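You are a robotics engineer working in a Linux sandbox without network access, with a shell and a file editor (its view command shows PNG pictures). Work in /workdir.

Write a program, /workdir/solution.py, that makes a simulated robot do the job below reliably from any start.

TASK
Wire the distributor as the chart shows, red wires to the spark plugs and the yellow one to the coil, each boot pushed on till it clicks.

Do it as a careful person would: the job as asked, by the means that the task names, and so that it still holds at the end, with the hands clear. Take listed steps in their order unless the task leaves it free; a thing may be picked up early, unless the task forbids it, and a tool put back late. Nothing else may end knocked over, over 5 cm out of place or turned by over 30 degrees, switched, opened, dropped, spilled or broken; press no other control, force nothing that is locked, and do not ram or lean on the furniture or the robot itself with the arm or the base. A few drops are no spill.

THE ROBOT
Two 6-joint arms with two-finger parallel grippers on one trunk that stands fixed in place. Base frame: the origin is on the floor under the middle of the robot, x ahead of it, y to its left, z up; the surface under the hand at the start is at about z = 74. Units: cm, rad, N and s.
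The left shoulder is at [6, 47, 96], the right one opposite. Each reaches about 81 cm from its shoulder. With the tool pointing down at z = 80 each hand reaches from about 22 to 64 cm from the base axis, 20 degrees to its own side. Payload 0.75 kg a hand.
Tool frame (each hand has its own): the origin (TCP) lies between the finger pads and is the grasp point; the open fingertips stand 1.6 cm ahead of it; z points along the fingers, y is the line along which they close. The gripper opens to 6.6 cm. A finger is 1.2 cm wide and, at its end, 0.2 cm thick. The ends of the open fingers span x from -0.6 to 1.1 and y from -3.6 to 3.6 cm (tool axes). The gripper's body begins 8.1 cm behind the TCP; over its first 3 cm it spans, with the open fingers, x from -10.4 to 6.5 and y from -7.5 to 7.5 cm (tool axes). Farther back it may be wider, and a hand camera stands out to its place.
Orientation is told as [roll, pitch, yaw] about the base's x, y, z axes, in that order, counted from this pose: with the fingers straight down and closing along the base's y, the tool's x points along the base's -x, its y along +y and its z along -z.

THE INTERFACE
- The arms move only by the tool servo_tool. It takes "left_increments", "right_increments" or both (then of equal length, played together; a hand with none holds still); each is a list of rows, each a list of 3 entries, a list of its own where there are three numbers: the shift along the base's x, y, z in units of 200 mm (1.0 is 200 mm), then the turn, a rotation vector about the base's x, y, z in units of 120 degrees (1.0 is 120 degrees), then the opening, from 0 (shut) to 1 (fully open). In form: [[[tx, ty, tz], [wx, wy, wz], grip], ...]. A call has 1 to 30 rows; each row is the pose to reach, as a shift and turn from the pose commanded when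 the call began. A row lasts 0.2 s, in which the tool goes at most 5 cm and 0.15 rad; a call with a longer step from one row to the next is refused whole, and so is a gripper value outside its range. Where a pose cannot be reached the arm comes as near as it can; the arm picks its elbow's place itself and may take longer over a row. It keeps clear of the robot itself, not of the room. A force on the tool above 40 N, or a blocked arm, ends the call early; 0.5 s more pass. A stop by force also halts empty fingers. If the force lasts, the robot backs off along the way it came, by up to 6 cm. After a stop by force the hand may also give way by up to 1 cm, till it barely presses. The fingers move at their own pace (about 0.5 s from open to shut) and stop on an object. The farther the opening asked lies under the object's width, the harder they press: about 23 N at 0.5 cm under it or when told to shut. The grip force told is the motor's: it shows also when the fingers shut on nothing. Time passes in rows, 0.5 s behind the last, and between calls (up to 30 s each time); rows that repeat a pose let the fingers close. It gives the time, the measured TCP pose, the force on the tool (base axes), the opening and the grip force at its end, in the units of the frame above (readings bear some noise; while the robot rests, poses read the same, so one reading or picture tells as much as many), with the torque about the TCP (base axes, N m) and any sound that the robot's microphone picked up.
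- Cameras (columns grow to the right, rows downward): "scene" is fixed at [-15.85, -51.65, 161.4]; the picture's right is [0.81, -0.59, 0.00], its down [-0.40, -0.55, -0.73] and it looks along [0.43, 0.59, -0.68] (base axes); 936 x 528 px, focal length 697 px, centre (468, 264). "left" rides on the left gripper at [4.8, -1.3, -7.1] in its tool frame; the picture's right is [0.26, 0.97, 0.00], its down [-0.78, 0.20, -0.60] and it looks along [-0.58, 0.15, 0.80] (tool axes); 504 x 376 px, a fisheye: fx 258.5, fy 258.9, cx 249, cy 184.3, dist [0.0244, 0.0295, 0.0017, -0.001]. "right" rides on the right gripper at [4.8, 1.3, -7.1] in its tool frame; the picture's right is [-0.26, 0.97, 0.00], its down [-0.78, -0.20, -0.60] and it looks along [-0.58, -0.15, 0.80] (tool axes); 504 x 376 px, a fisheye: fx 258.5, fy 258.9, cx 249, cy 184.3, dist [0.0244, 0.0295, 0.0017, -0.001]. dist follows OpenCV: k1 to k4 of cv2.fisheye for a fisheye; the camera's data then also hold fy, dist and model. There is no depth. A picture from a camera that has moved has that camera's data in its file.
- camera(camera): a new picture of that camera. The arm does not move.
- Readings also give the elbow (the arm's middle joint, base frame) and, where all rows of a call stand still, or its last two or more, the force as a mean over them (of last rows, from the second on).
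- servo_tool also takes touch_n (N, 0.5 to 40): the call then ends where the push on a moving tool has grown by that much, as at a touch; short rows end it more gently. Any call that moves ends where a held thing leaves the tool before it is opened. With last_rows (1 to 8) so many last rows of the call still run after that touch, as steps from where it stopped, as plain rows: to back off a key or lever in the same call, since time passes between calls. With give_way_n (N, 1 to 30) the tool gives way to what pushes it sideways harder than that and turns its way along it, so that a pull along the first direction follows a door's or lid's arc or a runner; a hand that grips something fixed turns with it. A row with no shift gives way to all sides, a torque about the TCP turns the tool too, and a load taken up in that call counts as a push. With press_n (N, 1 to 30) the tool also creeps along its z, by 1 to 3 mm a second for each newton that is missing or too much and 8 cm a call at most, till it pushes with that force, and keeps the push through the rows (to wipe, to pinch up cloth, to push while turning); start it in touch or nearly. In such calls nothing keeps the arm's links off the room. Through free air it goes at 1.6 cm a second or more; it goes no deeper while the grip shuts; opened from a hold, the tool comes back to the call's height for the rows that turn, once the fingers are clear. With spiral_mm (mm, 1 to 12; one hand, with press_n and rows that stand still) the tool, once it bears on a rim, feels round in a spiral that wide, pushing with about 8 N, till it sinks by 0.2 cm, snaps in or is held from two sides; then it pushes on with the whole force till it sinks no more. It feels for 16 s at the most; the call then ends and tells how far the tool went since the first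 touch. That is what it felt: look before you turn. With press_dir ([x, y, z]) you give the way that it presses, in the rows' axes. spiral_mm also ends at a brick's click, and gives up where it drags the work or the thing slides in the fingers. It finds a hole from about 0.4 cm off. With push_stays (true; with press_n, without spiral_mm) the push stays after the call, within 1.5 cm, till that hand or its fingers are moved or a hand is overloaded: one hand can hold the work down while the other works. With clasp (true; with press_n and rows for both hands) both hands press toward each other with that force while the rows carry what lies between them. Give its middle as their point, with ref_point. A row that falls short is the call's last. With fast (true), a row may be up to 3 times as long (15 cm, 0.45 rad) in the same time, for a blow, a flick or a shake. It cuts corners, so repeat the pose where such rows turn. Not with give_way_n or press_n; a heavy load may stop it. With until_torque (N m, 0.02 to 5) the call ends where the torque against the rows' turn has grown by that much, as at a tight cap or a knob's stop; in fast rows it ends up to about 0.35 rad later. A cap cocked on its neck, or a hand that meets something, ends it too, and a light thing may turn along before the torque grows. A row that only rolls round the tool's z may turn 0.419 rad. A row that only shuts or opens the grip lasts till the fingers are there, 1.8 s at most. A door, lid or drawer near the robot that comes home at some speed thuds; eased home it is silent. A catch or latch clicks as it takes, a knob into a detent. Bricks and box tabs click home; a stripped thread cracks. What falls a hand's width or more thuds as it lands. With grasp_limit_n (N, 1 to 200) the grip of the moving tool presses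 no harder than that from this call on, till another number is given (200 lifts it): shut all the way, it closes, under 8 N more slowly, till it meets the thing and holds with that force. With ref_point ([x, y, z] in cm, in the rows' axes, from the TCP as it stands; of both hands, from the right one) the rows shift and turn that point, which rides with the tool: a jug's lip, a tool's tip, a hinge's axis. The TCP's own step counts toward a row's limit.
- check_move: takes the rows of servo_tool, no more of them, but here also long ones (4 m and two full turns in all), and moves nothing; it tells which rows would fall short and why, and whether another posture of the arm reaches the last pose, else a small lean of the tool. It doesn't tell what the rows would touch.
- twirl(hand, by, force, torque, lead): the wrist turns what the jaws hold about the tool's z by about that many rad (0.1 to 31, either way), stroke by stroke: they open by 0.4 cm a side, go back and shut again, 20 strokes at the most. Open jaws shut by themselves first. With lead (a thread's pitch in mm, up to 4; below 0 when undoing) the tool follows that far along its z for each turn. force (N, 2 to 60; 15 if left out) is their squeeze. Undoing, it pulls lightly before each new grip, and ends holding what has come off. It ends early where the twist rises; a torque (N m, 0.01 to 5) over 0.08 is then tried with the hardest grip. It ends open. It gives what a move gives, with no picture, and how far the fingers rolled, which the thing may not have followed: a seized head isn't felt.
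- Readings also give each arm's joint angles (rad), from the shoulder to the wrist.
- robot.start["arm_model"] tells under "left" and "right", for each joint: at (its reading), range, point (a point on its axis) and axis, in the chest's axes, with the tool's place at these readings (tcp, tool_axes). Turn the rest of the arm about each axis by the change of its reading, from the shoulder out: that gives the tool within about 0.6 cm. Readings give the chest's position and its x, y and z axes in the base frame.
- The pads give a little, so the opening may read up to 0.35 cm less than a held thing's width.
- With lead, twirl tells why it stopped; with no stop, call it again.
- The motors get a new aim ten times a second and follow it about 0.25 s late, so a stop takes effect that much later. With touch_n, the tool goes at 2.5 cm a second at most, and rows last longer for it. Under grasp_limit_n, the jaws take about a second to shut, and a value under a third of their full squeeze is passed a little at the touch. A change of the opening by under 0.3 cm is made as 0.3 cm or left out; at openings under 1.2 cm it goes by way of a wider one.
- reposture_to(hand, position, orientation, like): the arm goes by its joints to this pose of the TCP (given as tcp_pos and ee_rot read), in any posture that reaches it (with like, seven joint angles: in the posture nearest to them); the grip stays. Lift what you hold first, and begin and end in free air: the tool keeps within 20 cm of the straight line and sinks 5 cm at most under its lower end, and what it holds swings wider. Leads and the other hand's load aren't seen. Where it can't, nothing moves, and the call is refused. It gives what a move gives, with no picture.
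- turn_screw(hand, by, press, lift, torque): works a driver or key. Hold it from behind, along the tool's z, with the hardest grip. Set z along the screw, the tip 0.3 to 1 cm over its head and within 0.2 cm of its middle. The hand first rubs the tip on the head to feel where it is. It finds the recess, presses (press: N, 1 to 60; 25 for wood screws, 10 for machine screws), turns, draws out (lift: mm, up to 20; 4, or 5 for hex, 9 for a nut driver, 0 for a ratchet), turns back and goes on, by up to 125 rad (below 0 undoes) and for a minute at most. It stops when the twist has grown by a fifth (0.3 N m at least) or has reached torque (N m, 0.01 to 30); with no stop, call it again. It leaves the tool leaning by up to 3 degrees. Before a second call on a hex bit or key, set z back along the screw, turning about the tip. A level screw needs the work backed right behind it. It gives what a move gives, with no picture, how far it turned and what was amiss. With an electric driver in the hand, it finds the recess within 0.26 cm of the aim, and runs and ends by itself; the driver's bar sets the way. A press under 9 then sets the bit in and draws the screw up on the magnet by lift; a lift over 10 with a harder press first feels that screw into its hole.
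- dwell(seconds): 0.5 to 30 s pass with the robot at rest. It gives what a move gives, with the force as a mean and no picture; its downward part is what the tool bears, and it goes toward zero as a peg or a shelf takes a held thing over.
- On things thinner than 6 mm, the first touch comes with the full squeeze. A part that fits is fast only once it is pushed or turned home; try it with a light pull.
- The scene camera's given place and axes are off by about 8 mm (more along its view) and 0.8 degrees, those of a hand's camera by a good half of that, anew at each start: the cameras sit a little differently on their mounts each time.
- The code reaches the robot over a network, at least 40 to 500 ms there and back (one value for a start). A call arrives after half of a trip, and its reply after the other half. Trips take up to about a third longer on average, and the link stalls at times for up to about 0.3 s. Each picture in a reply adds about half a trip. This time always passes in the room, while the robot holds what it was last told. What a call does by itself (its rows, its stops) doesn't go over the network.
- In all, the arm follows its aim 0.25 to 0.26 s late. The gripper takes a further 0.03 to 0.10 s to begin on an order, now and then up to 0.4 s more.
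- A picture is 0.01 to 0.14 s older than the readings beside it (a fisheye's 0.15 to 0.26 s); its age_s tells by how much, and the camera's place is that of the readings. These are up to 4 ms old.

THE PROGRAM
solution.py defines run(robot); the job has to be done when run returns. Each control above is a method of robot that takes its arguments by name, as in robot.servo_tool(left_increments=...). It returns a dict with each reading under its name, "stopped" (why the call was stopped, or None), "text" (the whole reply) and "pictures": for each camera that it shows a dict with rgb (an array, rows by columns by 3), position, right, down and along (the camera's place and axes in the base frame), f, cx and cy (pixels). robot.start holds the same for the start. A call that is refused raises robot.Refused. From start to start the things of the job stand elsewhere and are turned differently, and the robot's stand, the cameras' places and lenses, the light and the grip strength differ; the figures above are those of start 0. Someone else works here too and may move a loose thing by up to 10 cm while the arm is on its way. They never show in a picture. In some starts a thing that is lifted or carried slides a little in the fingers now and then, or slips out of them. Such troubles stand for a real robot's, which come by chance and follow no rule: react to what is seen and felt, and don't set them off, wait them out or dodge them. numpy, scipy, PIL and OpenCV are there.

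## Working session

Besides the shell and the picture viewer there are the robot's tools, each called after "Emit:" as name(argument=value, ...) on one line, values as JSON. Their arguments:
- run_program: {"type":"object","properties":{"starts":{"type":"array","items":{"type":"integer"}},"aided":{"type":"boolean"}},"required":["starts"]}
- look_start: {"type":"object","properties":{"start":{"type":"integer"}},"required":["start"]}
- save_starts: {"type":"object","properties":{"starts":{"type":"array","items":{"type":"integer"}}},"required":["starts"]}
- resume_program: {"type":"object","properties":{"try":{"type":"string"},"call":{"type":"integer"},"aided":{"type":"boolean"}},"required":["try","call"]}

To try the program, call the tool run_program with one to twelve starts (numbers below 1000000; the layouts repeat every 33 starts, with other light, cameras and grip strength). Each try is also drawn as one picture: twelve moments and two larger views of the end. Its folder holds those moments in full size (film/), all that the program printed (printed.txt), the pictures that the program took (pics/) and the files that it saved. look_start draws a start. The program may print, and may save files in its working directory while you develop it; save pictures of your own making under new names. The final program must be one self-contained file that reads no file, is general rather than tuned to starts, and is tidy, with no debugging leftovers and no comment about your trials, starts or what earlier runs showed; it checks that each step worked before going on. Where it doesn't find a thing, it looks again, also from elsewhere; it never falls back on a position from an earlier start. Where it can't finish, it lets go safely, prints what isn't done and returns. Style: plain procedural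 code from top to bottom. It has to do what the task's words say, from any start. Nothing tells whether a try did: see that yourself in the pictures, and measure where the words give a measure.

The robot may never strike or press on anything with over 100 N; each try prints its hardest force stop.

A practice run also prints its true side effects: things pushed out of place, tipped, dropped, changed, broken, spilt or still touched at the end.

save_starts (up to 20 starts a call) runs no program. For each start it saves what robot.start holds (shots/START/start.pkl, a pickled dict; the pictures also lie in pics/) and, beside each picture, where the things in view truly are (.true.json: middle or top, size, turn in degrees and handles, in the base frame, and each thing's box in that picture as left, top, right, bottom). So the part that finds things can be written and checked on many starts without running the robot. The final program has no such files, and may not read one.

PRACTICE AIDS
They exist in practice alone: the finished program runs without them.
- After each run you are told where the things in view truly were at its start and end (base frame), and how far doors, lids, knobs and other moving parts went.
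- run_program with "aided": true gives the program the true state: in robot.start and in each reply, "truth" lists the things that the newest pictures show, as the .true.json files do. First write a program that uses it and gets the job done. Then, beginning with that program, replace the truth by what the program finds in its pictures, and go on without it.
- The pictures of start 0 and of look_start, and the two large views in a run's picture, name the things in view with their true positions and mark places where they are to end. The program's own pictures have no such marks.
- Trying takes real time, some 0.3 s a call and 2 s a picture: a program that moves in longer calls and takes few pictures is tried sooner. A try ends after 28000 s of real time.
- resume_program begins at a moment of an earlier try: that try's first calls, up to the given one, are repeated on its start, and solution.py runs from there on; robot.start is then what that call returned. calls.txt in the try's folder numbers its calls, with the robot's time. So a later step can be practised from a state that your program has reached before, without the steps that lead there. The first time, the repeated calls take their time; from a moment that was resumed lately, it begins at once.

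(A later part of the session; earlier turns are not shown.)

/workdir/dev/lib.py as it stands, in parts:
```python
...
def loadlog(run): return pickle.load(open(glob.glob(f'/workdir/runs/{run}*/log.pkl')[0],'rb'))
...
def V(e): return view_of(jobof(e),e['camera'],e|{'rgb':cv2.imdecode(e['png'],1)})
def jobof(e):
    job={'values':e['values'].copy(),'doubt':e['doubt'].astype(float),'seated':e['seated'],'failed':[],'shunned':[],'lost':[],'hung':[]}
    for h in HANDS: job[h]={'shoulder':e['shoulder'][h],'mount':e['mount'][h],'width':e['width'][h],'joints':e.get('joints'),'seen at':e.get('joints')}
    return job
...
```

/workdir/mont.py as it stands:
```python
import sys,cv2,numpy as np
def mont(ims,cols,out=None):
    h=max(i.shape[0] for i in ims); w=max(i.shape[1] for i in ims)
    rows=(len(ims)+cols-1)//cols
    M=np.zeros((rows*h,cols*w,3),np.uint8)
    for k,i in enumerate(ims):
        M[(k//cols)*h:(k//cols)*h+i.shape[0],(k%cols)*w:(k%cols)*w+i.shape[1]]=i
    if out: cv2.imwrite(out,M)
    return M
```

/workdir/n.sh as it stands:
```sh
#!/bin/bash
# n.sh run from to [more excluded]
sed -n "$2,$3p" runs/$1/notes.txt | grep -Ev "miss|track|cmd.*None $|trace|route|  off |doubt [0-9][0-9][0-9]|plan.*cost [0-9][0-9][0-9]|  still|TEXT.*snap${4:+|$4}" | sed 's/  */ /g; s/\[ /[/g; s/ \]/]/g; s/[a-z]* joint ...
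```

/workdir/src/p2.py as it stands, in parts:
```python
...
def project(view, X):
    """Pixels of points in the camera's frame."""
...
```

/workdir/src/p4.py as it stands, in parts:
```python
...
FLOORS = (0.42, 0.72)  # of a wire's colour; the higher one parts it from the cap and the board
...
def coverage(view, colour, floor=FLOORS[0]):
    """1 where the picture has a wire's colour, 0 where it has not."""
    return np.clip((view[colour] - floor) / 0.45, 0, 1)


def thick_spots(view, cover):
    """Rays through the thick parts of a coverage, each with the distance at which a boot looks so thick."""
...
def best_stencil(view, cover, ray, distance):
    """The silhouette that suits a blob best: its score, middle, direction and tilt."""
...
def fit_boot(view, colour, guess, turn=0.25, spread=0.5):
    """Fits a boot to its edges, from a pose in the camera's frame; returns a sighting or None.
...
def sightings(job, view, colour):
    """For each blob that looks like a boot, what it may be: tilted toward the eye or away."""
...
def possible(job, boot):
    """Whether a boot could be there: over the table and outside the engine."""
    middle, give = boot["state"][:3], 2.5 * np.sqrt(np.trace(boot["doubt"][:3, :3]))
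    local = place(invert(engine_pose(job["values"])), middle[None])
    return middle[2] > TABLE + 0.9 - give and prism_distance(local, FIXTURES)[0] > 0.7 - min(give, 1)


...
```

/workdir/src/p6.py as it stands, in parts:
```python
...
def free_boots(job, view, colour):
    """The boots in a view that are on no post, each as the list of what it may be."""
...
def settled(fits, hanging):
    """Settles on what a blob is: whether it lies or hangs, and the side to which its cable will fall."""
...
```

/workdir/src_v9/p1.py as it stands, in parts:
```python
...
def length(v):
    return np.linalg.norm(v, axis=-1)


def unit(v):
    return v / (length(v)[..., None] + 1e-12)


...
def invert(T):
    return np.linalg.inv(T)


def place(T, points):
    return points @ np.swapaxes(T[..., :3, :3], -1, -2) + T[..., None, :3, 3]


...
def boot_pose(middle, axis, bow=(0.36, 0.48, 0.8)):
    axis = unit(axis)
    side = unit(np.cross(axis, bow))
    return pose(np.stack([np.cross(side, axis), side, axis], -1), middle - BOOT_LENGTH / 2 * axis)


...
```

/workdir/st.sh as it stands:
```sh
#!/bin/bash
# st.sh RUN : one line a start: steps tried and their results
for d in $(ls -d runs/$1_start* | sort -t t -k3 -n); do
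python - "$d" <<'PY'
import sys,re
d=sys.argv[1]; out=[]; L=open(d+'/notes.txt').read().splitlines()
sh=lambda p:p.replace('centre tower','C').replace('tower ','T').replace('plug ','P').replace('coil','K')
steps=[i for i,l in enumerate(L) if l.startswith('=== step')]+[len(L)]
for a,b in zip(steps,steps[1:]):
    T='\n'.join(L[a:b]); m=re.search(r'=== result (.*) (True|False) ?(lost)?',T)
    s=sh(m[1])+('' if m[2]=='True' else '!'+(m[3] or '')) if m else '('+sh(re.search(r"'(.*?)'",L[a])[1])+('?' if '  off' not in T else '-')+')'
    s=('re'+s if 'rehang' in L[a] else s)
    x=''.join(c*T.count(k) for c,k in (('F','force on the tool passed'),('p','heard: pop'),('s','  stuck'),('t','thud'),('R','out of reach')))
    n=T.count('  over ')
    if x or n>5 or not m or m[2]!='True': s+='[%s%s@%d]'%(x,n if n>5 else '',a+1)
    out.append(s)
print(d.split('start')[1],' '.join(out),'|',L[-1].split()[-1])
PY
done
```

```bash
cd /workdir && cat src/p5.py && cat dev/lib.py dev/hooks.py
```

```text
# ------------------------------------------------------------------ planning

EACH = np.arange(36)
SPINS = np.radians(10 * EACH)
READY_WIDTH, HOLD_WIDTH, RELEASE_WIDTH = 3.4, 1.6, 2.9
GRIP_SPOT = 1.45  # from the boot's mouth
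FINGERTIP = np.array([0.8, 0, 1.6])  # the corner that is nearest to the mouth
SQUEEZES = [(0, 0), (0, -0.45), (0, 0.45), (-0.24, 0), (0.24, 0), (-0.47, 0), (0.47, 0)]  # skew and offset
STANDOFF = 6.0
GOOD_ENOUGH, OUT_OF_QUESTION = 13, 45


def backed(T, distance):
    return T @ shift([0, 0, -distance])


def strain(joints):
    """The cost of working near a joint's limit, or with the elbow or wrist nearly straight."""
    return (150 * np.maximum(0.1 - joint_room(joints), 0) + 6 * np.maximum(0.85 - joints[..., 2], 0)
            + 6 * np.maximum(0.45 - joints[..., 4], 0))


def seat_costs(job, hand, held, step):
    """The cost of seating held boots, and the joint angles, for each spin about the post."""
    post = step["post"]
    tools = post_pose(job, post) @ pose(about(2, SPINS), 0 * UP) @ invert(held)[..., None, :, :]
    joints, balls = joints_for(job, hand, shift(4 * UP) @ tools), hand_balls(hand, RELEASE_WIDTH)
    gap = clearance(job, np.stack([tools, backed(tools, 2)]), balls, solids(job, post)).min(0)
    gap = np.minimum(gap, clearance(job, tools, hand_balls(hand, HOLD_WIDTH)[12:], solids(job, post)))
    cost = strain(joints) + strain(joints_for(job, hand, tools))
    cost += 4 * np.maximum(0.4 - clearance(job, tools, balls, cables(job, post)), 0) ** 2
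    return cost + 3 * np.maximum(1.2 - gap, 0) ** 2 + 60 * np.maximum(0.25 - gap, 0), joints


def twist_costs(job, hand, step, start, end):
    """The cost of carrying a second end between joint angles: it should neither twist its cable nor cross it."""
    path = start[..., None, :] + np.linspace(0, 1, 6)[:, None] * (end - start)[..., None, :]
    across = np.unwrap(heading_of(forward(job[hand], path)[..., :3, 1])) - job["values"][3]
    hangs = job["seated"][step["other"]]
    swing = wrap(heading_of(np.subtract(POSTS[step["post"]], POSTS[step["other"]])) - hangs)
    turn, first = across[..., -1] - across[..., 0], wrap(across[..., 0] + np.pi / 2 - hangs)
    off_rear = np.maximum(np.abs(first), np.abs(first + turn - swing))
    return ((turn - 2 * swing) / 1.2) ** 2 + 10 * np.maximum(off_rear - 2.1, 0)


def raised(job, post, spin, spot, lean):
    """A first end in the air beside the engine, leaning to the side to which its cable is to fall."""
    mouth = spot + np.multiply(POSTS[post], [1, 0, 1])
    return engine_pose(job["values"]) @ pose(about(2, spin) @ about(1, lean), mouth)


def swing_costs(job, hand, step, held, start, spins):
    """The cost of raising a first end to these spins: tipped the wrong way, its cable falls round the hand."""
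    boots = raised(job, step["post"], SPINS[spins], np.array([0, 30 * SIDE[hand], 16]), 0.55)
    midway = forward(job[hand], 0.55 * start + 0.45 * joints_for(job, hand, boots @ invert(held)))
    return step["hang"][spins] + 60 * np.maximum((midway[..., 2, :3] * held[..., :3, 0]).sum(-1) - 0.25, 0)


def spin_costs(job, hand, held, step, start):
    """The cost of each spin about the post for a boot that was gripped at these joint angles."""
    cost, joints = seat_costs(job, hand, held, step)
    if step["other"] in job["seated"]:
        cost += twist_costs(job, hand, step, start, joints)
    else:
        cost += swing_costs(job, hand, step, held, start, EACH)
    return cost + 0.3 * length(joints - job[hand]["joints"])


def resting_pose(boot):
    return boot_pose(*np.split((laid_down(boot)[0] if boot["lies"] else propped_up(boot))["state"], 2), boot["bow"])


def ends_on(job, wire):
    return sum(post in job["seated"] for post in wire[1:3])


def misgivings(job, boot, step):
    """The cost of taking a boot for a step; it is high if it may be none, or belong to another wire."""
    middle, axis = np.split(boot["state"], 2)
    states = [ends_on(job, wire) for wire in WIRES if wire[0] == step["colour"]]
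    cost = 180 * max(0.85 - boot["fit"], 0) + 12 * sum(length(middle - point) < 3 for point in job["shunned"])
    if step["other"] not in job["seated"]:
        out = SIDE[step["side"]] * (middle[1] - job["values"][1])
        return cost + 0.1 * abs(out) + 20 * (out < 0) + (not boot["lies"]) * (100 if 1 in states else 12)
    reach = middle_of(post_pose(job, step["other"])) - middle
    cost += 10 * max(length(reach) - 29 - 1.5 * np.sqrt(boot["doubt"][2, 2]), 0)
    if 0 in states:
        cost += 100 * boot["lies"] + 3 * max(TABLE + 5 - middle[2], 0)
    return cost + min(6, 14 * length(axis[:2])) * (1 - unit(reach[:2]) @ unit(axis[:2]))


def overhang(held):
    """How far the fingertips reach past a held boot's mouth, where they would land on the post's shoulder."""
    return ((held[..., :3, 3] - FINGERTIP) * held[..., :3, 2]).sum(-1)


def hold(slant, depth, spare, skew, aside):
    """A boot between the fingers: at a slant to them, near their tips, out of square and off centre.

    Its mouth stands out from them by at least `spare`.  A boot that is gripped out of square slides
    toward its mouth, so the grip begins nearer to that.
    """
    spot = pose(about(1, slant + np.pi) @ about(0, skew), np.stack(np.broadcast_arrays(0.2, aside, depth), -1))
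    along = np.maximum(GRIP_SPOT, overhang(spot) + spare) - skew ** 2
    return spot @ shift(-along[..., None] * UP)


def sequel_costs(job, hand, step, helds, joints):
    """The cost of what follows each grasp: seating the boot with its cable on the right side."""
    seating, there = seat_costs(job, hand, helds[:, 0, 0], step)
    start, end = joints[..., None, :], there[:, None, None]
    if step["other"] in job["seated"]:
        cable = twist_costs(job, hand, step, start, end)
    else:
        cable = swing_costs(job, hand, step, helds[:, :1, :, None], start, np.add.outer(EACH, EACH) % len(EACH))
    return (seating[:, None, None] + cable + 0.3 * length(end - start)).min(-1)


def plan_grasp(job, hand, boot, step):
    """The best grasp of a boot for a step: its cost, and the boot's pose in the hand before and after gripping.

    A step without a post only moves the boot away from the engine.
    """
    slants = [40, 47, 55, 63] if step["post"] else [55, 70, 85, 100]
    spares = [0.35] if boot["lies"] or boot["state"][2] > TABLE + 4.5 else [0.35, 1.0]
    slant, depth, spare = grid(np.radians(slants), [0.3, 0.7, 1.02], spares).T[..., None]
    skew, aside = np.transpose(SQUEEZES if boot["lies"] else SQUEEZES[:1])
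    spins = pose(about(2, SPINS), 0 * UP)
    before, after = (hold(slant, depth, spare, k * skew, k * aside)[:, :, None] @ spins for k in (1, 0))
    tools = resting_pose(boot) @ invert(before)
    sunk = shift(boot["lies"] * (job["values"][2] + BOOT_RADIUS - middle_of(resting_pose(boot))[2]) * UP)
    joints = joints_for(job, hand, backed(tools, STANDOFF))
    cost = strain(joints) + strain(joints_for(job, hand, tools)) + 0.1 * length(joints - job[hand]["joints"])
    cost += (depth + 3 * np.abs(slant - 0.85) + 4 * (spare - spares[0]))[..., None]
    cost += (6 * np.abs(skew) + 8 * np.abs(aside))[..., None]
    if step["post"]:
        cost += sequel_costs(job, hand, step, after, joints)
    else:
        cost += 20 + 10 * max(abs(boot["state"][1] - job["values"][1]) - 25, 0)
    if step["post"] and step["other"] not in job["seated"] and not boot["lies"]:
        cost += 30 * np.maximum(-before[..., 2, 0] - 0.3, 0)
    for failed in job["failed"]:
        alike = np.einsum("...ij,ij", tools[..., :3, :3], failed[:3, :3]) > 2.85
        cost += (length(tools[..., :3, 3] - failed[:3, 3]) < 2.5) * (2 + 6 * alike)
    fair = cost <= max(OUT_OF_QUESTION, cost.min())
    tools, cost = tools[fair], cost[fair]
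    gap = clearance(job, sunk @ np.stack([tools, backed(tools, 3)]), hand_balls(hand, READY_WIDTH), solids(job)).min(0)
    cost += 2 * np.maximum(1.1 - gap, 0) + 80 * np.maximum(0.4 - gap, 0)
    way_in, arches = np.stack([tools, backed(tools, STANDOFF)]), cables(job, step["other"])
    cost += 3 * np.maximum(0.5 - clearance(job, way_in, hand_balls(hand, FULL_WIDTH), arches).min(0), 0) ** 2
    cost += 4 * np.maximum(1 - clearance(job, tools, hand_balls(hand, FULL_WIDTH)[:12], solids(job)), 0)
    if step["other"] in job["seated"]:
        cable, body = tether(resting_pose(boot), post_pose(job, step["other"])), hand_balls(hand, FULL_WIDTH)[:12]
        apart = length(place(tools, body[:, :3])[:, :, None] - cable) - body[:, 3:]
        cost += 8 * np.maximum(0.6 - apart.min((1, 2)), 0)
    if boot["lies"]:
        tips = place(invert(boot["view"]["pose"]) @ tools, grid([-0.5, 0.2, 0.9], [-2.1, -1.6, 1.6, 2.1], [1.4]))
        pixels = project(boot["view"], tips)
        cost += 12 * sum(sample(coverage(boot["view"], colour), pixels).mean(-1) for colour in ("red", "yellow"))
    best = cost.argmin()
    k = np.argwhere(fair)[best]; "fit" in boot and note("  plan", hand, boot["state"], "cost %.1f slant %.0f depth %.1f skew %.0f aside %.1f roll %d gap %.2f" % (cost[best], np.degrees(slant[k[0], 0]), depth[k[0], 0], np.degrees(skew[k[1]]), aside[k[1]], k[2] * 10, gap[best]))  # dev
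    return cost[best], before[fair][best], after[fair][best]


def hands_for(point):
    return [hand for hand in HANDS if SIDE[hand] * point[1] > -20]


def failed_hangs(job, step):
    return [(post, spin) for post, spin in job["hung"] if post in (step["post"], step["other"])]


def hang_costs(job, step):
    """For each spin of a first end, the cost of what follows: the wire should hang clear, and be easy to finish.

    Directions that failed are avoided, and a wire that failed twice is taken to sag down to the table.
    """
    post, other, costs, failed = step["post"], step["other"], [], failed_hangs(job, step)
    across = heading_of(np.subtract(POSTS[other], POSTS[post]))
    for spin in SPINS[::2]:
        cable = dangling(post_pose(job, post) @ pose(about(2, spin) @ about(1, 0.5 * (len(failed) > 1)), 0 * UP))
        cable[-1, 2] = max(cable[-1, 2], TABLE + 2.5)
        gaps = room_at(job, cable, solids(job, post) + cables(job))
        cost = 3 * np.maximum([1, 2, 2, 2, 4] - gaps, 0).sum() + wrap(across - spin) ** 2
        if cost < OUT_OF_QUESTION:
            boot = {"state": np.r_[cable[-1], 0.87 * UP - 0.5 * level(spin)], "lies": False, "bow": -UP}
            supposed = dict(job, seated={**job["seated"], post: spin}, failed=[])
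            second = dict(step, post=other, other=post)
            cost += min(plan_grasp(supposed, hand, boot, second)[0] for hand in hands_for(cable[-1]))
        costs.append(min(cost, OUT_OF_QUESTION))
    shun = sum(6 * np.maximum(1 - np.abs(wrap(SPINS - spin)) / 0.6, 0) for name, spin in failed if name == post)
    weights = np.exp(-0.5 * (wrap(SPINS[:, None] - SPINS[::2]) / 0.3) ** 2)
    return weights @ costs / weights.sum(1) + shun
import sys,os,glob,pickle,json,time,types
import numpy as np
np.set_printoptions(precision=2,suppress=True,linewidth=190)
sys.path.insert(0,'/workdir')
from mont import mont
QUIET=[False]
def note(*a):
    if not QUIET[0]: print(*a)
def record(*a): pass
for f in sorted(glob.glob('/workdir/src/p[0-9].py')): exec(compile(open(f).read(),f,'exec'))
def loadlog(run): return pickle.load(open(glob.glob(f'/workdir/runs/{run}*/log.pkl')[0],'rb'))
def runs(run): return sorted(glob.glob(f'/workdir/runs/{run}*/log.pkl'),key=lambda f:int(f.split('start')[-1].split('/')[0].split('_')[0]))
def load(f): return pickle.load(open(f,'rb'))
def V(e): return view_of(jobof(e),e['camera'],e|{'rgb':cv2.imdecode(e['png'],1)})
def jobof(e):
    job={'values':e['values'].copy(),'doubt':e['doubt'].astype(float),'seated':e['seated'],'failed':[],'shunned':[],'lost':[],'hung':[]}
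    for h in HANDS: job[h]={'shoulder':e['shoulder'][h],'mount':e['mount'][h],'width':e['width'][h],'joints':e.get('joints'),'seen at':e.get('joints')}
    return job
def startof(s): return pickle.load(open(f'/workdir/shots/{s}/start.pkl','rb'))
def fake(s): return new_job(types.SimpleNamespace(start=startof(s)))
def dots(view,uv,s=2,col=(0,255,0),crop=None,g=.8,im=None):
    if im is None: im=np.uint8(255*(cv2.resize(view['rgb'][:,:,::-1],None,fx=s,fy=s,interpolation=cv2.INTER_CUBIC)/255.)**g)
    for u in uv:
        if np.abs(u).max()<5000: cv2.circle(im,(int(((u[0]+.5)*s-.5)*16),int(((u[1]+.5)*s-.5)*16)),14,col,-1,cv2.LINE_AA,4)
    return im[max(0,crop[1])*s:crop[3]*s,max(0,crop[0])*s:crop[2]*s] if crop else im
def trueboots(truth):
    T=truth['things'] if isinstance(truth,dict) else truth
    return [t for t in T if 'boot' in t['name']]
def true_near(p): return ''
CALLS=[0]
def truth_frame(L):
    """engine-frame pose in the true base frame, from the seated boots"""
    P={}
    for e in L:
        if not e['truth']: continue
        TB=[t for t in trueboots(e['truth']) if t['tilt']<8]
        for p in e['seated']:
            m=middle_of(post_pose(e,p))
            for t in TB:
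                if length(np.array(t['centre'])-m)<2: P.setdefault(p,[]).append(t['centre'])
    a=np.array([POSTS[p] for p in P])+[0,0,2.1]; b=np.array([np.median(P[p],0) for p in P])
    if len(a)<2: return engine_pose(L[-1]['values'])
    da,db=a-a.mean(0),b-b.mean(0); th=np.arctan2((da[:,0]*db[:,1]-da[:,1]*db[:,0]).sum(),(da[:,:2]*db[:,:2]).sum())
    return pose(about(2,th),b.mean(0)-about(2,th)@a.mean(0))
def trues(e,F,colour=''):
    M=engine_pose(e['values'])@invert(F)
    return [(M@[*t['centre'],1])[:3] for t in trueboots(e['truth']) if colour in t['name']]
import pickle,time
np.set_printoptions(precision=2,suppress=True,linewidth=190)
LOG=[]; TRUTH=[None]
NOTES=open('notes.txt','w',buffering=1)
def note(*a): print(*a,file=NOTES)
def record(job,view):
    LOG.append({k:x for k,x in view.items() if k not in('smooth','look','red','yellow','rgb','fingers')}|{'png':cv2.imencode('.png',view['rgb'])[1],'truth':TRUTH[0],'values':job['values'].copy(),'doubt':job['doubt'].astype(np.float32),'seated':dict(job['seated']),'width':{h:job[h]['width'] for h in HANDS},'call':CALLS[0],'aim':{h:job[h]['aim'] for h in HANDS},'mount':{h:job[h]['mount'] for h in HANDS},'shoulder':{h:job[h]['shoulder'] for h in HANDS}})
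CALLS=[0]
class Spy:
    def __init__(s,rb): s.rb=rb; s.start=rb.start; s.Refused=rb.Refused; TRUTH[0]=rb.start.get('truth')
    def __getattr__(s,n):
        def f(**k):
            r=getattr(s.rb,n)(**k); CALLS[0]+=1
            if 'truth' in r: TRUTH[0]=r['truth']
            if r.get('stopped') or 'heard' in r.get('text','') or 'reach' in r.get('text',''): note('   TEXT',CALLS[0],' | '.join(l for l in r['text'].splitlines() if not l.startswith(('left_','right_','chest','t:'))))
            return r
        return f
def wrapped(fn):
    def run(robot):
        t=time.process_time()
        try: fn(Spy(robot))
        finally:
            pickle.dump(LOG,open('log.pkl','wb')); note('cpu',time.process_time()-t,'calls',CALLS[0])
    return run
if 'run' in globals(): run=wrapped(run)
def true_near(p):
    T=TRUTH[0]
    if not T: return ''
    B=[t for t in (T['things'] if isinstance(T,dict) else T) if 'boot' in t['name'] and 'booster' not in t['name']]
    if not B: return ''
    t=min(B,key=lambda t:length(np.array(t['centre'])-p)); return 'TRUE %s y%d t%d'%(t['centre'],t['yaw'],t['tilt'])
```

```bash
cd /workdir && cat src/p1.py | head -120; grep -n "def new_job" -A25 src/p2.py; grep -h "heard" runs/03[0-4]*/notes.txt | sed 's/.*heard/heard/' | cut -c1-120 | sort | uniq -c | sort -rn | head -20
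```

```text
"""Wires the distributor: four red plug wires and the yellow coil wire.

A wire is picked off the table by one boot, which is pushed onto one of the
wire's two posts till it clicks.  The other boot then hangs in the air; it is
taken there and pushed onto the other post.  A wire that can't be gripped well
where it lies is moved first, and a first end is seated anew if the second
hangs out of reach.  The outline of the engine in the hand cameras calibrates
the arms and guides each boot onto its post.

Units are cm and rad.  A pose is a 4 x 4 matrix.  A boot's frame has its origin
in the mouth, z toward the cable and x to the side to which the cable falls.
The engine's frame has its origin on the table under the distributor, x toward
the plugs and y toward plug 1.
"""
from itertools import product

import cv2
import numpy as np
from scipy.spatial.transform import Rotation

cv2.setNumThreads(1)

# The wiring chart: colour, tower, where that wire goes, and on which side to look for a wire first.
WIRES = [("red", "tower 3", "plug 3", "left"), ("red", "tower 4", "plug 4", "right"),
         ("yellow", "centre tower", "coil", "right"), ("red", "tower 2", "plug 2", "left"),
         ("red", "tower 1", "plug 1", "left")]

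# ------------------------------------------------------------------ geometry

UP = np.array([0.0, 0.0, 1.0])


def length(v):
    return np.linalg.norm(v, axis=-1)


def unit(v):
    return v / (length(v)[..., None] + 1e-12)


def wrap(angle):
    return (angle + np.pi) % (2 * np.pi) - np.pi


def heading_of(v):
    return np.arctan2(v[..., 1], v[..., 0])


def level(angle):
    return np.stack([np.cos(angle), np.sin(angle), 0 * angle], -1)


def about(axis, angle):
    """Rotation matrices about the x, y or z axis (0, 1, 2)."""
    j, k = (axis + 1) % 3, (axis + 2) % 3
    R = np.zeros(np.shape(angle) + (3, 3))
    R[..., axis, axis] = 1
    R[..., j, j] = R[..., k, k] = np.cos(angle)
    R[..., k, j] = np.sin(angle)
    R[..., j, k] = -np.sin(angle)
    return R


def pose(R, p):
    T = np.zeros(np.broadcast_shapes(np.shape(R)[:-2], np.shape(p)[:-1]) + (4, 4))
    T[..., :3, :3], T[..., :3, 3], T[..., 3, 3] = R, p, 1
    return T


def shift(v):
    return pose(np.eye(3), v)


def invert(T):
    return np.linalg.inv(T)


def place(T, points):
    return points @ np.swapaxes(T[..., :3, :3], -1, -2) + T[..., None, :3, 3]


def nudge(v):
    """The pose for a rotation vector followed by a shift (six numbers)."""
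    v = np.array(v, float)
    return pose(Rotation.from_rotvec(v[..., :3]).as_matrix(), v[..., 3:])


def nudge_of(T):
    return np.concatenate([Rotation.from_matrix(T[..., :3, :3]).as_rotvec(), T[..., :3, 3]], -1)


def boot_pose(middle, axis, bow=(0.36, 0.48, 0.8)):
    axis = unit(axis)
    side = unit(np.cross(axis, bow))
    return pose(np.stack([np.cross(side, axis), side, axis], -1), middle - BOOT_LENGTH / 2 * axis)


def middle_of(boot):
    return boot[..., :3, 3] + BOOT_LENGTH / 2 * boot[..., :3, 2]


def tool_axes(heading, pitch):
    """Fingers swung from straight down toward the heading, the camera below them."""
    return about(2, np.asarray(heading)) @ about(1, np.pi - np.asarray(pitch))


# ---------------------------------------------------------------------- arms

HANDS = ("left", "right")
SIDE = {"left": 1, "right": -1}
JOINTS = [0, 1, 3, 4, 5, 6]
SENSE = {"left": np.array([-1, 1, 1, -1, 1, -1]), "right": np.ones(6)}
UPPER_ARM, FOREARM, HAND, ARM_BEND = 30.585, 30.0, 19.98, 0.1961
JOINT_LOW = np.array([-2.0, -1.6, 0.42, -2.9, 0.2, -2.95])
JOINT_HIGH = np.array([2.0, 1.16, 2.95, 2.9, 2.12, 2.95])
STIFFNESS = 100 * np.array([200, 200, 300, 150, 150, 150])  # N cm/rad
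FRICTION = 1e-3 * np.array([2.1, 5.7, 5.8, 0.9, 3.0, 2.2])
SAG = 1e-3 * np.array([0, 0.48, 0.19, 0.78, 0.38, 0])  # for each cm of lever
LOAD_FRICTION = 1e-3 * np.array([0, 0.27, 0.02, 0.28, 0.03, 0])

337:def new_job(robot):
338-    start = robot.start
339-    job = {"robot": robot, "values": 0 * DOUBT, "doubt": np.diag(DOUBT ** 2), "seated": {}, "hung": [], "pops": 0}
340-    for hand in HANDS:
341-        arm = {"shoulder": np.add(start["chest position"], start["arm_model"][hand]["point"][1]),
342-               "joints": SENSE[hand] * np.array(start[hand + "_joint angles"])[JOINTS],
343-               "grip": 1.0, "width": start[hand + "_width"]}
344-        arm["seen at"], arm["aim"] = arm["joints"], arm["joints"] - slack(arm, arm["joints"]).mean(0)
345-        arm["mount"] = invert(forward(arm, arm["joints"])) @ develop(start["pictures"][hand])["reported"]
346-        job[hand] = arm
347-    return job
    495 heard: snap
     35 heard: snap | stops so far: 1, the hardest at 40 N
     24 heard: pop
     10 heard: snap | stops so far: 3, the hardest at 40 N
      6 heard: pop | stops so far: 1, the hardest at 40 N
      5 heard: thud
      3 heard: snap | stops so far: 4, the hardest at 44 N
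      2 heard: snap | stops so far: 2, the hardest at 44 N
      2 heard: pop | stops so far: 2, the hardest at 44 N
      2 heard: pop | stops so far: 1, the hardest at 44 N
      1 heard: thud, thud | stopped in row 7 (right hand): the held thing left the tool; the commanded pose is now the measured 
      1 heard: thud | stops so far: 2, the hardest at 44 N
      1 heard: thud | stopped in row 15 (right hand): the held thing left the tool; the commanded pose is now the measured one
      1 heard: pop | stops so far: 3, the hardest at 40 N
```

```bash
cd /workdir && ./st.sh 034 | sort -n; cat > /tmp/t1.py <<'EOF'
exec(open('/workdir/dev/lib.py').read())
L=loadlog('034_start315')
for e in L:
    if 490<=e['call']<=510 and e['camera']!='scene':
        job=jobof(e); v=V(e); v['pose']=e['pose']
        eye=v['pose'][:3,3]
        p=np.array([32.9,-20.4,76.2])
        print(e['call'],e['camera'],'eye',eye,'px',project(v,place(invert(v['pose']),p[None])),'dist',length(p-eye), 'tilt to eye', np.degrees(np.arcsin(abs(unit(p-eye)[2]))))
        for floor in FLOORS:
            cover=coverage(v,'red',floor)
            for ray,d in thick_spots(v,cover):
                way=v['pose'][:3,:3]@ray
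                if length(np.cross(way,p-eye))<3:
                    sc,mid,al,tilt=best_stencil(v,cover,ray,d)
                    print('   floor',floor,'d %.1f score %.2f tilt %.0f'%(d,sc,np.degrees(tilt)),(eye+0.75*d*way)[2])
                    axes = [np.cos(t) * al + np.sin(t) * ray for t in (tilt + 0.1, -tilt - 0.1)]
                    for a in axes:
                        s=fit_boot(v,'red',boot_pose(mid,a))
                        print('      ',s and (s['state'],round(s['fit'],2),possible(job,s)))
EOF
python /tmp/t1.py
```

```text
300 P3 T3![sss9@154] T3 (T4-)[@361] T4 P4 K C T2 P2![sss9@843] P2 (T1-)[@1034] P1 (T1?)[@1150] reP1[p@1224] T1 | 539
307 T3 P3 P4 T4 K C![sss9@496] C (T2-)[@706] T2 P2!lost[ps@846] P4![FF@958] P4![p@1003] (P4?)[@1073] re(T4?)[@1179] (P4?)[@1181] re(T4?)[@1284] (P4?)[@1286] re(T4?)[@1397] (P4-)[@1399] (P4?)[@1432] re(T4?)[@1536] (P4?)[@1538] C!lost[FFpp@1649] (P2?)[t@1722] reT2[p@1832] (P2?)[R@1910] re(T2?)[@2009] (P2-)[@2027] P2 (C-)[@2211] (C-)[@2269] (C-)[@2314] (C-)[@2365] (C-)[FF@2417] (C-)[FF@2489] (C-)[@2546] (C-)[@2615] (C-)[@2676] down aside K (C?)[@3111] T1 P1![sss9@3281] P1 | 1185
310 T3 P3 T4 P4![sss9@335] P4 C![sss10@529] K C T2 P2![sss9@981] P2 T1 P1 | 526
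311 P3 T3![sss9@147] (T3-)[@268] (T3?)[@320] reP3[p@410] (T3?)[@488] reP3[p@580] (T3-)[@660] (T3?)[@714] reP3[p@817] T3 (T4-)[@981] P4 T4[s6@1120] K C![sss9@1363] C T2!lost[@1580] T2 P2 T1 P1 | 750
312 T3 P3![sss9@147] P3 aside T4 P4 C K T2 P2![sss9@784] P2 (T1-)[@972] P1 T1[s6@1094] | 489
313 T3 P3 T4 P4![sss10@317] P4 K[s7@528] C[s6@667] T2 P2![sss10@863] P2 T1 P1 | 484
314 (T3-)[@67] T3 P3![FFFFpssRR@214] (P3-)[@369] (P3-)[@440] reP3[p@495] T3![sss10@574] T3 (T4-)[@887] P4 T4![sss9@1029] T4 K C T2 P2 P1 T1![sss12@1644] (T1-)[@1784] T1 | 730
315 P3 T3[s7@171] aside T4 P4![sss9@480] (P4?)[@599] reP4[p@712] (T4?)[@788] reP4[p@883] (T4?)[@957] re(P4?)[FF@1046] (T4?)[@1073] reP4[p@1169] (T4?)[@1245] K C T2 P2 aside T1 P1![sss9@1775] P1 | 773
490 right eye [39.82 -9.09 88.17] px [[ 258.41 -473.59]] dist 17.865584003148914 tilt to eye 42.08119791880806
495 right eye [ 25.76 -32.21 106.73] px [[226.57  38.96]] dist 33.50860100186456 tilt to eye 65.67212988101187
   floor 0.42 d 35.0 score 0.97 tilt 56 82.68956578597258
       (array([ 33.19, -19.31,  73.97,   0.34,   0.81,  -0.47]), np.float64(0.97), np.True_)
       (array([ 32.88, -19.91,  75.14,  -0.02,   0.18,   0.98]), np.float64(0.95), np.True_)
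   floor 0.72 d 39.6 score 0.97 tilt 56 79.56976702888723
       (array([ 33.45, -18.87,  72.85,   0.35,   0.84,  -0.41]), np.float64(0.99), np.True_)
       (array([ 33.24, -19.27,  73.6 ,   0.02,   0.28,   0.96]), np.float64(0.97), np.True_)
497 right eye [ 48.19 -37.32 106.39] px [[331.71  66.92]] dist 37.8326923150782 tilt to eye 52.92780280323843
   floor 0.42 d 42.3 score 0.97 tilt 40 80.7055971602967
       (array([ 31.08, -18.71,  73.6 ,  -0.58,   0.81,   0.03]), np.float64(0.99), np.True_)
       (array([ 31.35, -19.03,  73.93,  -0.09,   0.27,   0.96]), np.float64(0.99), np.True_)
   floor 0.42 d 47.0 score 0.83 tilt 40 78.7299313849759
       (array([ 31.39, -19.21,  73.18,  -0.03,  -0.09,  -0.99]), np.float64(0.71), np.True_)
       (array([ 31.37, -19.16,  73.32,   0.59,  -0.77,   0.25]), np.float64(0.66), np.True_)
   floor 0.72 d 49.0 score 0.95 tilt 40 76.60928176494595
       (array([ 28.95, -16.73,  69.12,  -0.67,   0.74,  -0.07]), np.float64(0.73), np.True_)
       (array([ 28.94, -16.68,  69.03,  -0.17,   0.23,   0.96]), np.float64(0.71), np.True_)
   floor 0.72 d 48.9 score 0.85 tilt 40 77.50571204627661
       (array([ 30.98, -18.6 ,  73.42,  -0.58,   0.82,   0.06]), np.float64(0.99), np.True_)
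       (array([ 31.54, -19.25,  74.29,  -0.06,   0.24,   0.97]), np.float64(1.0), np.True_)
499 right eye [ 13.06 -12.74 109.07] px [[129.66  88.45]] dist 39.149335059584665 tilt to eye 57.08689106854762
   floor 0.42 d 42.4 score 0.97 tilt 56 82.25495356877244
       (array([ 36.18, -21.7 ,  70.49,   0.94,  -0.14,  -0.3 ]), np.float64(0.97), np.True_)
       (array([ 35.99, -21.67,  70.65,   0.18,   0.15,   0.97]), np.float64(0.96), np.True_)
   floor 0.72 d 49.2 score 0.96 tilt 56 77.993201375286
       (array([ 36.4 , -21.79,  70.14,   0.95,  -0.14,  -0.29]), np.float64(0.96), np.True_)
       (array([ 36.56, -21.89,  69.63,   0.21,   0.15,   0.97]), np.float64(0.98), np.True_)
501 right eye [ 46.3  -34.18 100.28] px [[260.85  17.65]] dist 30.807822618624108 tilt to eye 51.40140770264817
   floor 0.42 d 32.8 score 0.94 tilt 40 81.05142702893622
       (array([ 31.19, -18.92,  74.04,  -0.59,   0.79,   0.14]), np.float64(0.98), np.True_)
       (array([ 31.6 , -19.37,  74.56,  -0.11,   0.3 ,   0.95]), np.float64(0.97), np.True_)
   floor 0.72 d 35.6 score 0.97 tilt 40 79.42678199856506
       (array([ 31.26, -18.99,  74.12,  -0.59,   0.79,   0.16]), np.float64(0.98), np.True_)
       (array([ 31.67, -19.43,  74.7 ,  -0.09,   0.27,   0.96]), np.float64(0.97), np.True_)
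504 right eye [  7.28 -22.18 100.49] px [[221.09  66.86]] dist 35.35242598596394 tilt to eye 43.39999293294162
   floor 0.42 d 37.6 score 0.99 tilt 40 81.14806271152884
       (array([ 34.72, -20.15,  74.41,   0.95,   0.27,   0.17]), np.float64(1.0), np.True_)
       (array([ 34.03, -20.23,  74.92,   0.06,   0.2 ,   0.98]), np.float64(1.0), np.True_)
   floor 0.42 d 57.7 score 0.69 tilt 56 69.44786881235599
       (array([ 42.41, -19.67,  65.37,   0.86,   0.39,  -0.33]), np.float64(0.7), np.True_)
       (array([ 42.59, -19.7 ,  65.05,  -0.36,   0.32,   0.88]), np.float64(0.72), np.True_)
   floor 0.72 d 44.8 score 0.96 tilt 56 76.78509911430523
       (array([ 34.95, -20.23,  73.92,   0.98,   0.2 ,  -0.01]), np.float64(0.85), np.True_)
       (array([ 34.06, -20.24,  74.83,   0.02,   0.18,   0.98]), np.float64(1.0), np.True_)
   floor 0.72 d 54.6 score 0.78 tilt 0 72.74079839856604
       (array([ 41.13, -19.61,  67.3 ,  -0.6 ,  -0.18,  -0.78]), np.float64(0.57), np.True_)
       (array([ 40.9 , -19.62,  67.52,  -0.72,  -0.18,  -0.67]), np.float64(0.55), np.True_)
506 right eye [ 54.77 -35.13 106.42] px [[424.53   0.32]] dist 40.10769156986286 tilt to eye 48.89426294158543
   floor 0.42 d 36.0 score 0.55 tilt 0 86.24848826542723
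       None
       None
   floor 0.72 d 40.1 score 0.52 tilt 0 83.95223812339776
       (array([ 29.6 , -18.2 ,  72.72,  -0.58,   0.6 ,   0.55]), np.float64(0.83), np.True_)
       (array([ 29.42, -17.87,  73.09,  -0.36,   0.61,   0.7 ]), np.float64(0.6), np.True_)
509 left eye [  9.64   8.57 108.77] px [[45.96 81.14]] dist 49.408033090852015 tilt to eye 41.239400597177124
   floor 0.42 d 63.7 score 0.93 tilt 56 76.63862147292774
       (array([ 35.32, -23.71,  72.31,   0.71,  -0.7 ,  -0.06]), np.float64(0.91), np.True_)
       (array([ 35.12, -23.51,  72.49,  -0.03,   0.19,   0.98]), np.float64(0.92), np.True_)
   floor 0.42 d 63.9 score 0.86 tilt 56 77.51961215207197
       (array([ 35.59, -24.17,  71.57,   0.2 ,  -0.34,  -0.92]), np.float64(0.63), np.True_)
       (array([ 35.6 , -24.14,  71.76,  -0.65,   0.72,   0.24]), np.float64(0.58), np.True_)
```

```bash
cd /workdir && grep -n "=== step" runs/034_start315/notes.txt | sed -n 8,20p; W=190 ./n.sh 034_start315 1073 1260 'cmd|miss|route|push|off' | head -90
```

```text
788:=== step ['tower 4'] call 302
883:=== step rehang ['plug 4'] call 338
957:=== step ['tower 4'] call 372
1046:=== step rehang ['plug 4'] call 404
1073:=== step ['tower 4'] call 419
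1169:=== step rehang ['plug 4'] call 458
1245:=== step ['tower 4'] call 493
1326:=== step ['centre tower', 'coil'] call 526
1400:=== step ['centre tower'] call 556
1472:=== step ['tower 2', 'plug 2'] call 584
1556:=== step ['plug 2'] call 613
1637:=== step ['tower 1', 'plug 1'] call 646
1697:=== step ['tower 1', 'plug 1'] call 666
=== step ['tower 4'] call 419
 option [22.73 -3.36 68.29 0.36 -0. 0.93] doubt 50.1 fit 0.75  TRUE [22.4, -4.5, 76.2] y25 t5
 option [20.95 -5.22 70.33 0.4 0.41 0.82] doubt 44.2 fit 0.76  TRUE [22.4, -4.5, 76.2] y25 t5
 option [38.47 -7.81 82.51 0.72 0.49 -0.49] doubt 35.4 fit 0.66  TRUE [42.5, -2.1, 85.8] y164 t6
=== check 0 {'tower 3': 1.0, 'plug 3': 1.0, 'plug 4': 1.0}
=== step rehang ['plug 4'] call 458
 plan right plug 4 cost 18.1
 held mouth [1.21 0.05 1.42] axis [-0.66 -0.04 -0.75] fit 0.94 w 1.71 world [42.35 -1.96 85.79 0.03 -0.02 1.] TRUE [42.8, -2.0, 85.7] y165 t2
 TEXT 471  head pan, tilt: [0.476, 1.016] | heard: pop | stops so far: 1, the hardest at 40 N
 held mouth [1.14 0.03 1.53] axis [-0.62 0. -0.79] fit 0.89 w 1.67 world [42.43 -1.99 90.55 -0.03 -0.02 1.] TRUE [42.9, -2.0, 90.5] y162 t1
 seat plug 4 spin 230 cost 6.1
 upright 0.0 -30.0 16.0 0.55 cost -4.9 snag 0.0
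 held mouth [1.17 0.03 1.52] axis [-0.62 -0. -0.78] fit 0.98 w 1.64 world [42.3 -2.09 89.61 0.01 0.01 1.] TRUE [42.7, -2.1, 89.5] y-156 t3
 over [0.02 -0.16 4.06] lean [0.01 0.01]
 held mouth [1.17 0.03 1.5] axis [-0.62 0. -0.78] fit 0.99 w 1.64 world [42.2 -1.97 88.06 0. 0.01 1.] TRUE [42.6, -2.0, 88.0] y-156 t3
 over [-0.06 -0.04 2.51] lean [0. 0.01]
 held mouth [1.16 0.04 1.51] axis [-0.62 -0. -0.78] fit 0.95 w 1.64 world [42.15 -1.84 86.88 0. -0. 1.] TRUE [42.6, -1.9, 86.8] y-156 t2
 over [-0.12 0.11 1.34] lean [0. -0.]
 held mouth [1.15 0.04 1.5] axis [-0.62 -0. -0.78] fit 0.96 w 1.64 world [42.31 -1.91 85.55 0.01 -0.01 1.] TRUE [42.7, -2.0, 85.5] y-157 t1
=== result plug 4 True 
=== step ['tower 4'] call 493
```

```bash
cd /workdir && cat > /tmp/t1.py <<'EOF'
exec(open('/workdir/dev/lib.py').read())
L=loadlog('034_start315')
for e in L:
    if 490<=e['call']<=510 and e['camera']!='scene':
        job=jobof(e); v=V(e); v['pose']=e['pose']
        print(e['call'],job['seated'])
        for f in sightings(job,v,'red'): print('  S',f[0]['state'],f[0]['fit'])
        for f in free_boots(job,v,'red'): print('  F',f[0]['state'],f[0]['fit'], settled(f,True)['state'],settled(f,True)['lies'])
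EOF
python /tmp/t1.py
```

```text
490 {'plug 3': np.float64(2.0590957483061914), 'tower 3': np.float64(5.235987755982989), 'plug 4': np.float64(4.014257279586958)}
495 {'plug 3': np.float64(2.0590957483061914), 'tower 3': np.float64(5.235987755982989), 'plug 4': np.float64(4.014257279586958)}
  S [33.56 12.89 87.02  0.1   0.85  0.52] 1.0
  S [ 33.45 -18.87  72.85   0.35   0.84  -0.41] 0.9891304347826086
  S [42.64  6.53 85.54  0.43  0.73  0.52] 0.974025974025974
  S [42.2  -2.1  85.47 -0.14 -0.3   0.94] 0.8
  F [ 33.45 -18.87  72.85   0.35   0.84  -0.41] 0.9891304347826086 [ 33.45 -18.87  72.85   0.35   0.84  -0.41] True
497 {'plug 3': np.float64(2.0590957483061914), 'tower 3': np.float64(5.235987755982989), 'plug 4': np.float64(4.014257279586958)}
  S [ 31.35 -19.03  73.93  -0.09   0.27   0.96] 0.9873417721518988
  S [42.31 -2.33 85.59  0.04 -0.37  0.93] 0.8867924528301887
  F [ 31.35 -19.03  73.93  -0.09   0.27   0.96] 0.9873417721518988 [ 31.08 -18.71  73.6   -0.58   0.81   0.03] True
499 {'plug 3': np.float64(2.0590957483061914), 'tower 3': np.float64(5.235987755982989), 'plug 4': np.float64(4.014257279586958)}
  S [42.57  6.01 85.68  0.86  0.39  0.33] 1.0
  S [42.07 -2.03 85.72 -0.12 -0.05  0.99] 0.9777777777777777
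  S [ 36.18 -21.7   70.49   0.94  -0.14  -0.3 ] 0.9655172413793104
  S [35.9  15.66 84.8   0.37  0.52  0.77] 0.8695652173913043
  F [ 36.18 -21.7   70.49   0.94  -0.14  -0.3 ] 0.9655172413793104 [ 36.18 -21.7   70.49   0.94  -0.14  -0.3 ] True
501 {'plug 3': np.float64(2.0590957483061914), 'tower 3': np.float64(5.235987755982989), 'plug 4': np.float64(4.014257279586958)}
  S [ 31.19 -18.92  74.04  -0.59   0.79   0.14] 0.975609756097561
  S [25.97  3.04 78.64 -0.22  0.96 -0.15] 0.6666666666666666
  S [34.48  9.02 87.34 -0.07  0.35  0.93] 0.6428571428571429
  F [ 31.19 -18.92  74.04  -0.59   0.79   0.14] 0.975609756097561 [ 31.19 -18.92  74.04  -0.59   0.79   0.14] True
  F [25.97  3.04 78.64 -0.22  0.96 -0.15] 0.6666666666666666 [26.5   2.39 79.09  0.61 -0.35  0.71] False
504 {'plug 3': np.float64(2.0590957483061914), 'tower 3': np.float64(5.235987755982989), 'plug 4': np.float64(4.014257279586958)}
  S [ 34.72 -20.15  74.41   0.95   0.27   0.17] 1.0
  F [ 34.72 -20.15  74.41   0.95   0.27   0.17] 1.0 [ 34.72 -20.15  74.41   0.95   0.27   0.17] True
506 {'plug 3': np.float64(2.0590957483061914), 'tower 3': np.float64(5.235987755982989), 'plug 4': np.float64(4.014257279586958)}
509 {'plug 3': np.float64(2.0590957483061914), 'tower 3': np.float64(5.235987755982989), 'plug 4': np.float64(4.014257279586958)}
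  S [34.71 12.84 85.88  0.07  0.04  1.  ] 0.9894736842105263
  S [42.44  5.86 85.63 -0.06 -0.13  0.99] 0.9746835443037974
```

```bash
cd /workdir && sed -n 1245,1326p runs/034_start315/notes.txt | grep -v "cmd\|miss\|route" | cut -c1-220
```

```text
=== step ['tower 4'] call 493
track right blur 1.9 [406] [618] chi2 0.2
  option [ 33.45 -18.87  72.85   0.35   0.84  -0.41] doubt 118.5 fit 0.99 bow [ 0.7  -0.27 -0.32] TRUE [32.9, -20.4, 76.2] y77 t10
track right blur 1.6 [264] [446] chi2 0.3
  option [ 31.08 -18.71  73.6   -0.58   0.81   0.03] doubt 120.1 fit 0.99 bow [ 0.82  0.59 -0.32] TRUE [32.9, -20.4, 76.2] y77 t10
track right blur 2.0 [445] [645] chi2 0.4
  option [ 36.18 -21.7   70.49   0.94  -0.14  -0.3 ] doubt 130.6 fit 0.97 bow [ 0.08  0.77 -0.32] TRUE [32.9, -20.4, 76.2] y77 t10
track right blur 1.9 [265] [358] chi2 0.6
  option [ 31.19 -18.92  74.04  -0.59   0.79   0.14] doubt 118.8 fit 0.98 bow [ 0.86  0.67 -0.32] TRUE [32.9, -20.4, 76.2] y77 t10
  option [26.5   2.39 79.09  0.61 -0.35  0.71] doubt 65.1 fit 0.49 bow [-0. -0. -1.] TRUE [34.1, 12.7, 86.9] y125 t2
track right blur 2.2 [256] [321] chi2 0.8
  option [ 34.72 -20.15  74.41   0.95   0.27   0.17] doubt 116.0 fit 1.00 bow [-0.27  1.09 -0.32] TRUE [32.9, -20.4, 76.2] y77 t10
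track left blur 1.7 [478] [656] chi2 0.6
track left blur 2.1 [431] [624] chi2 0.2
  option [54.88 37.7  73.35 -1.   -0.01 -0.04] doubt 231.8 fit 0.97 bow [-0.01  1.01 -0.32] TRUE [54.1, 37.4, 74.9] y-90 t90
  option [50.18 33.63 73.18 -1.   -0.01 -0.03] doubt 183.9 fit 0.97 bow [-0.01  1.01 -0.32] TRUE [49.5, 33.6, 74.9] y-90 t90
track left blur 2.0 [493] [670] chi2 0.7
  option [18.77 34.27 73.86  0.95 -0.15  0.28] doubt 238.7 fit 0.99 bow [-0.    0.95 -0.32] TRUE [19.7, 33.7, 74.9] y-90 t90
  option [23.3  36.69 75.97  0.6  -0.47  0.64] doubt 223.7 fit 0.98 bow [ 0.06  0.67 -0.32] TRUE [24.3, 37.4, 74.9] y-90 t90
track left blur 2.0 [417] [572] chi2 0.4
  option [53.5  37.78 74.66 -0.98 -0.12  0.17] doubt 215.6 fit 1.00 bow [-0.02  0.93 -0.32] TRUE [54.1, 37.4, 74.9] y-90 t90
  option [23.58 37.08 75.45  0.96 -0.15  0.25] doubt 232.1 fit 0.97 bow [-0.01  0.89 -0.32] TRUE [24.3, 37.4, 74.9] y-90 t90
  option [19.7  32.62 76.71  0.97 -0.1   0.21] doubt 109.3 fit 0.94 bow [-0. -0. -1.] TRUE [19.7, 33.7, 74.9] y-90 t90
  option [48.22 32.51 77.07 -0.84 -0.27  0.48] doubt 45.0 fit 0.94 bow [-0. -0. -1.] TRUE [49.5, 33.6, 74.9] y-90 t90
  option [39.76  4.97 82.7   0.58 -0.34  0.74] doubt 70.3 fit 0.47 bow [-0. -0. -1.] TRUE [42.8, 5.8, 85.6] y-58 t8
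track left blur 1.9 [196] [254] chi2 0.2
track left blur 2.3 [577] [851] chi2 0.2
track right blur 2.3 [517] [748] chi2 0.5
=== check 0 {'tower 3': 1.0, 'plug 3': 1.0, 'plug 4': 1.0}
=== step ['centre tower', 'coil'] call 526
```

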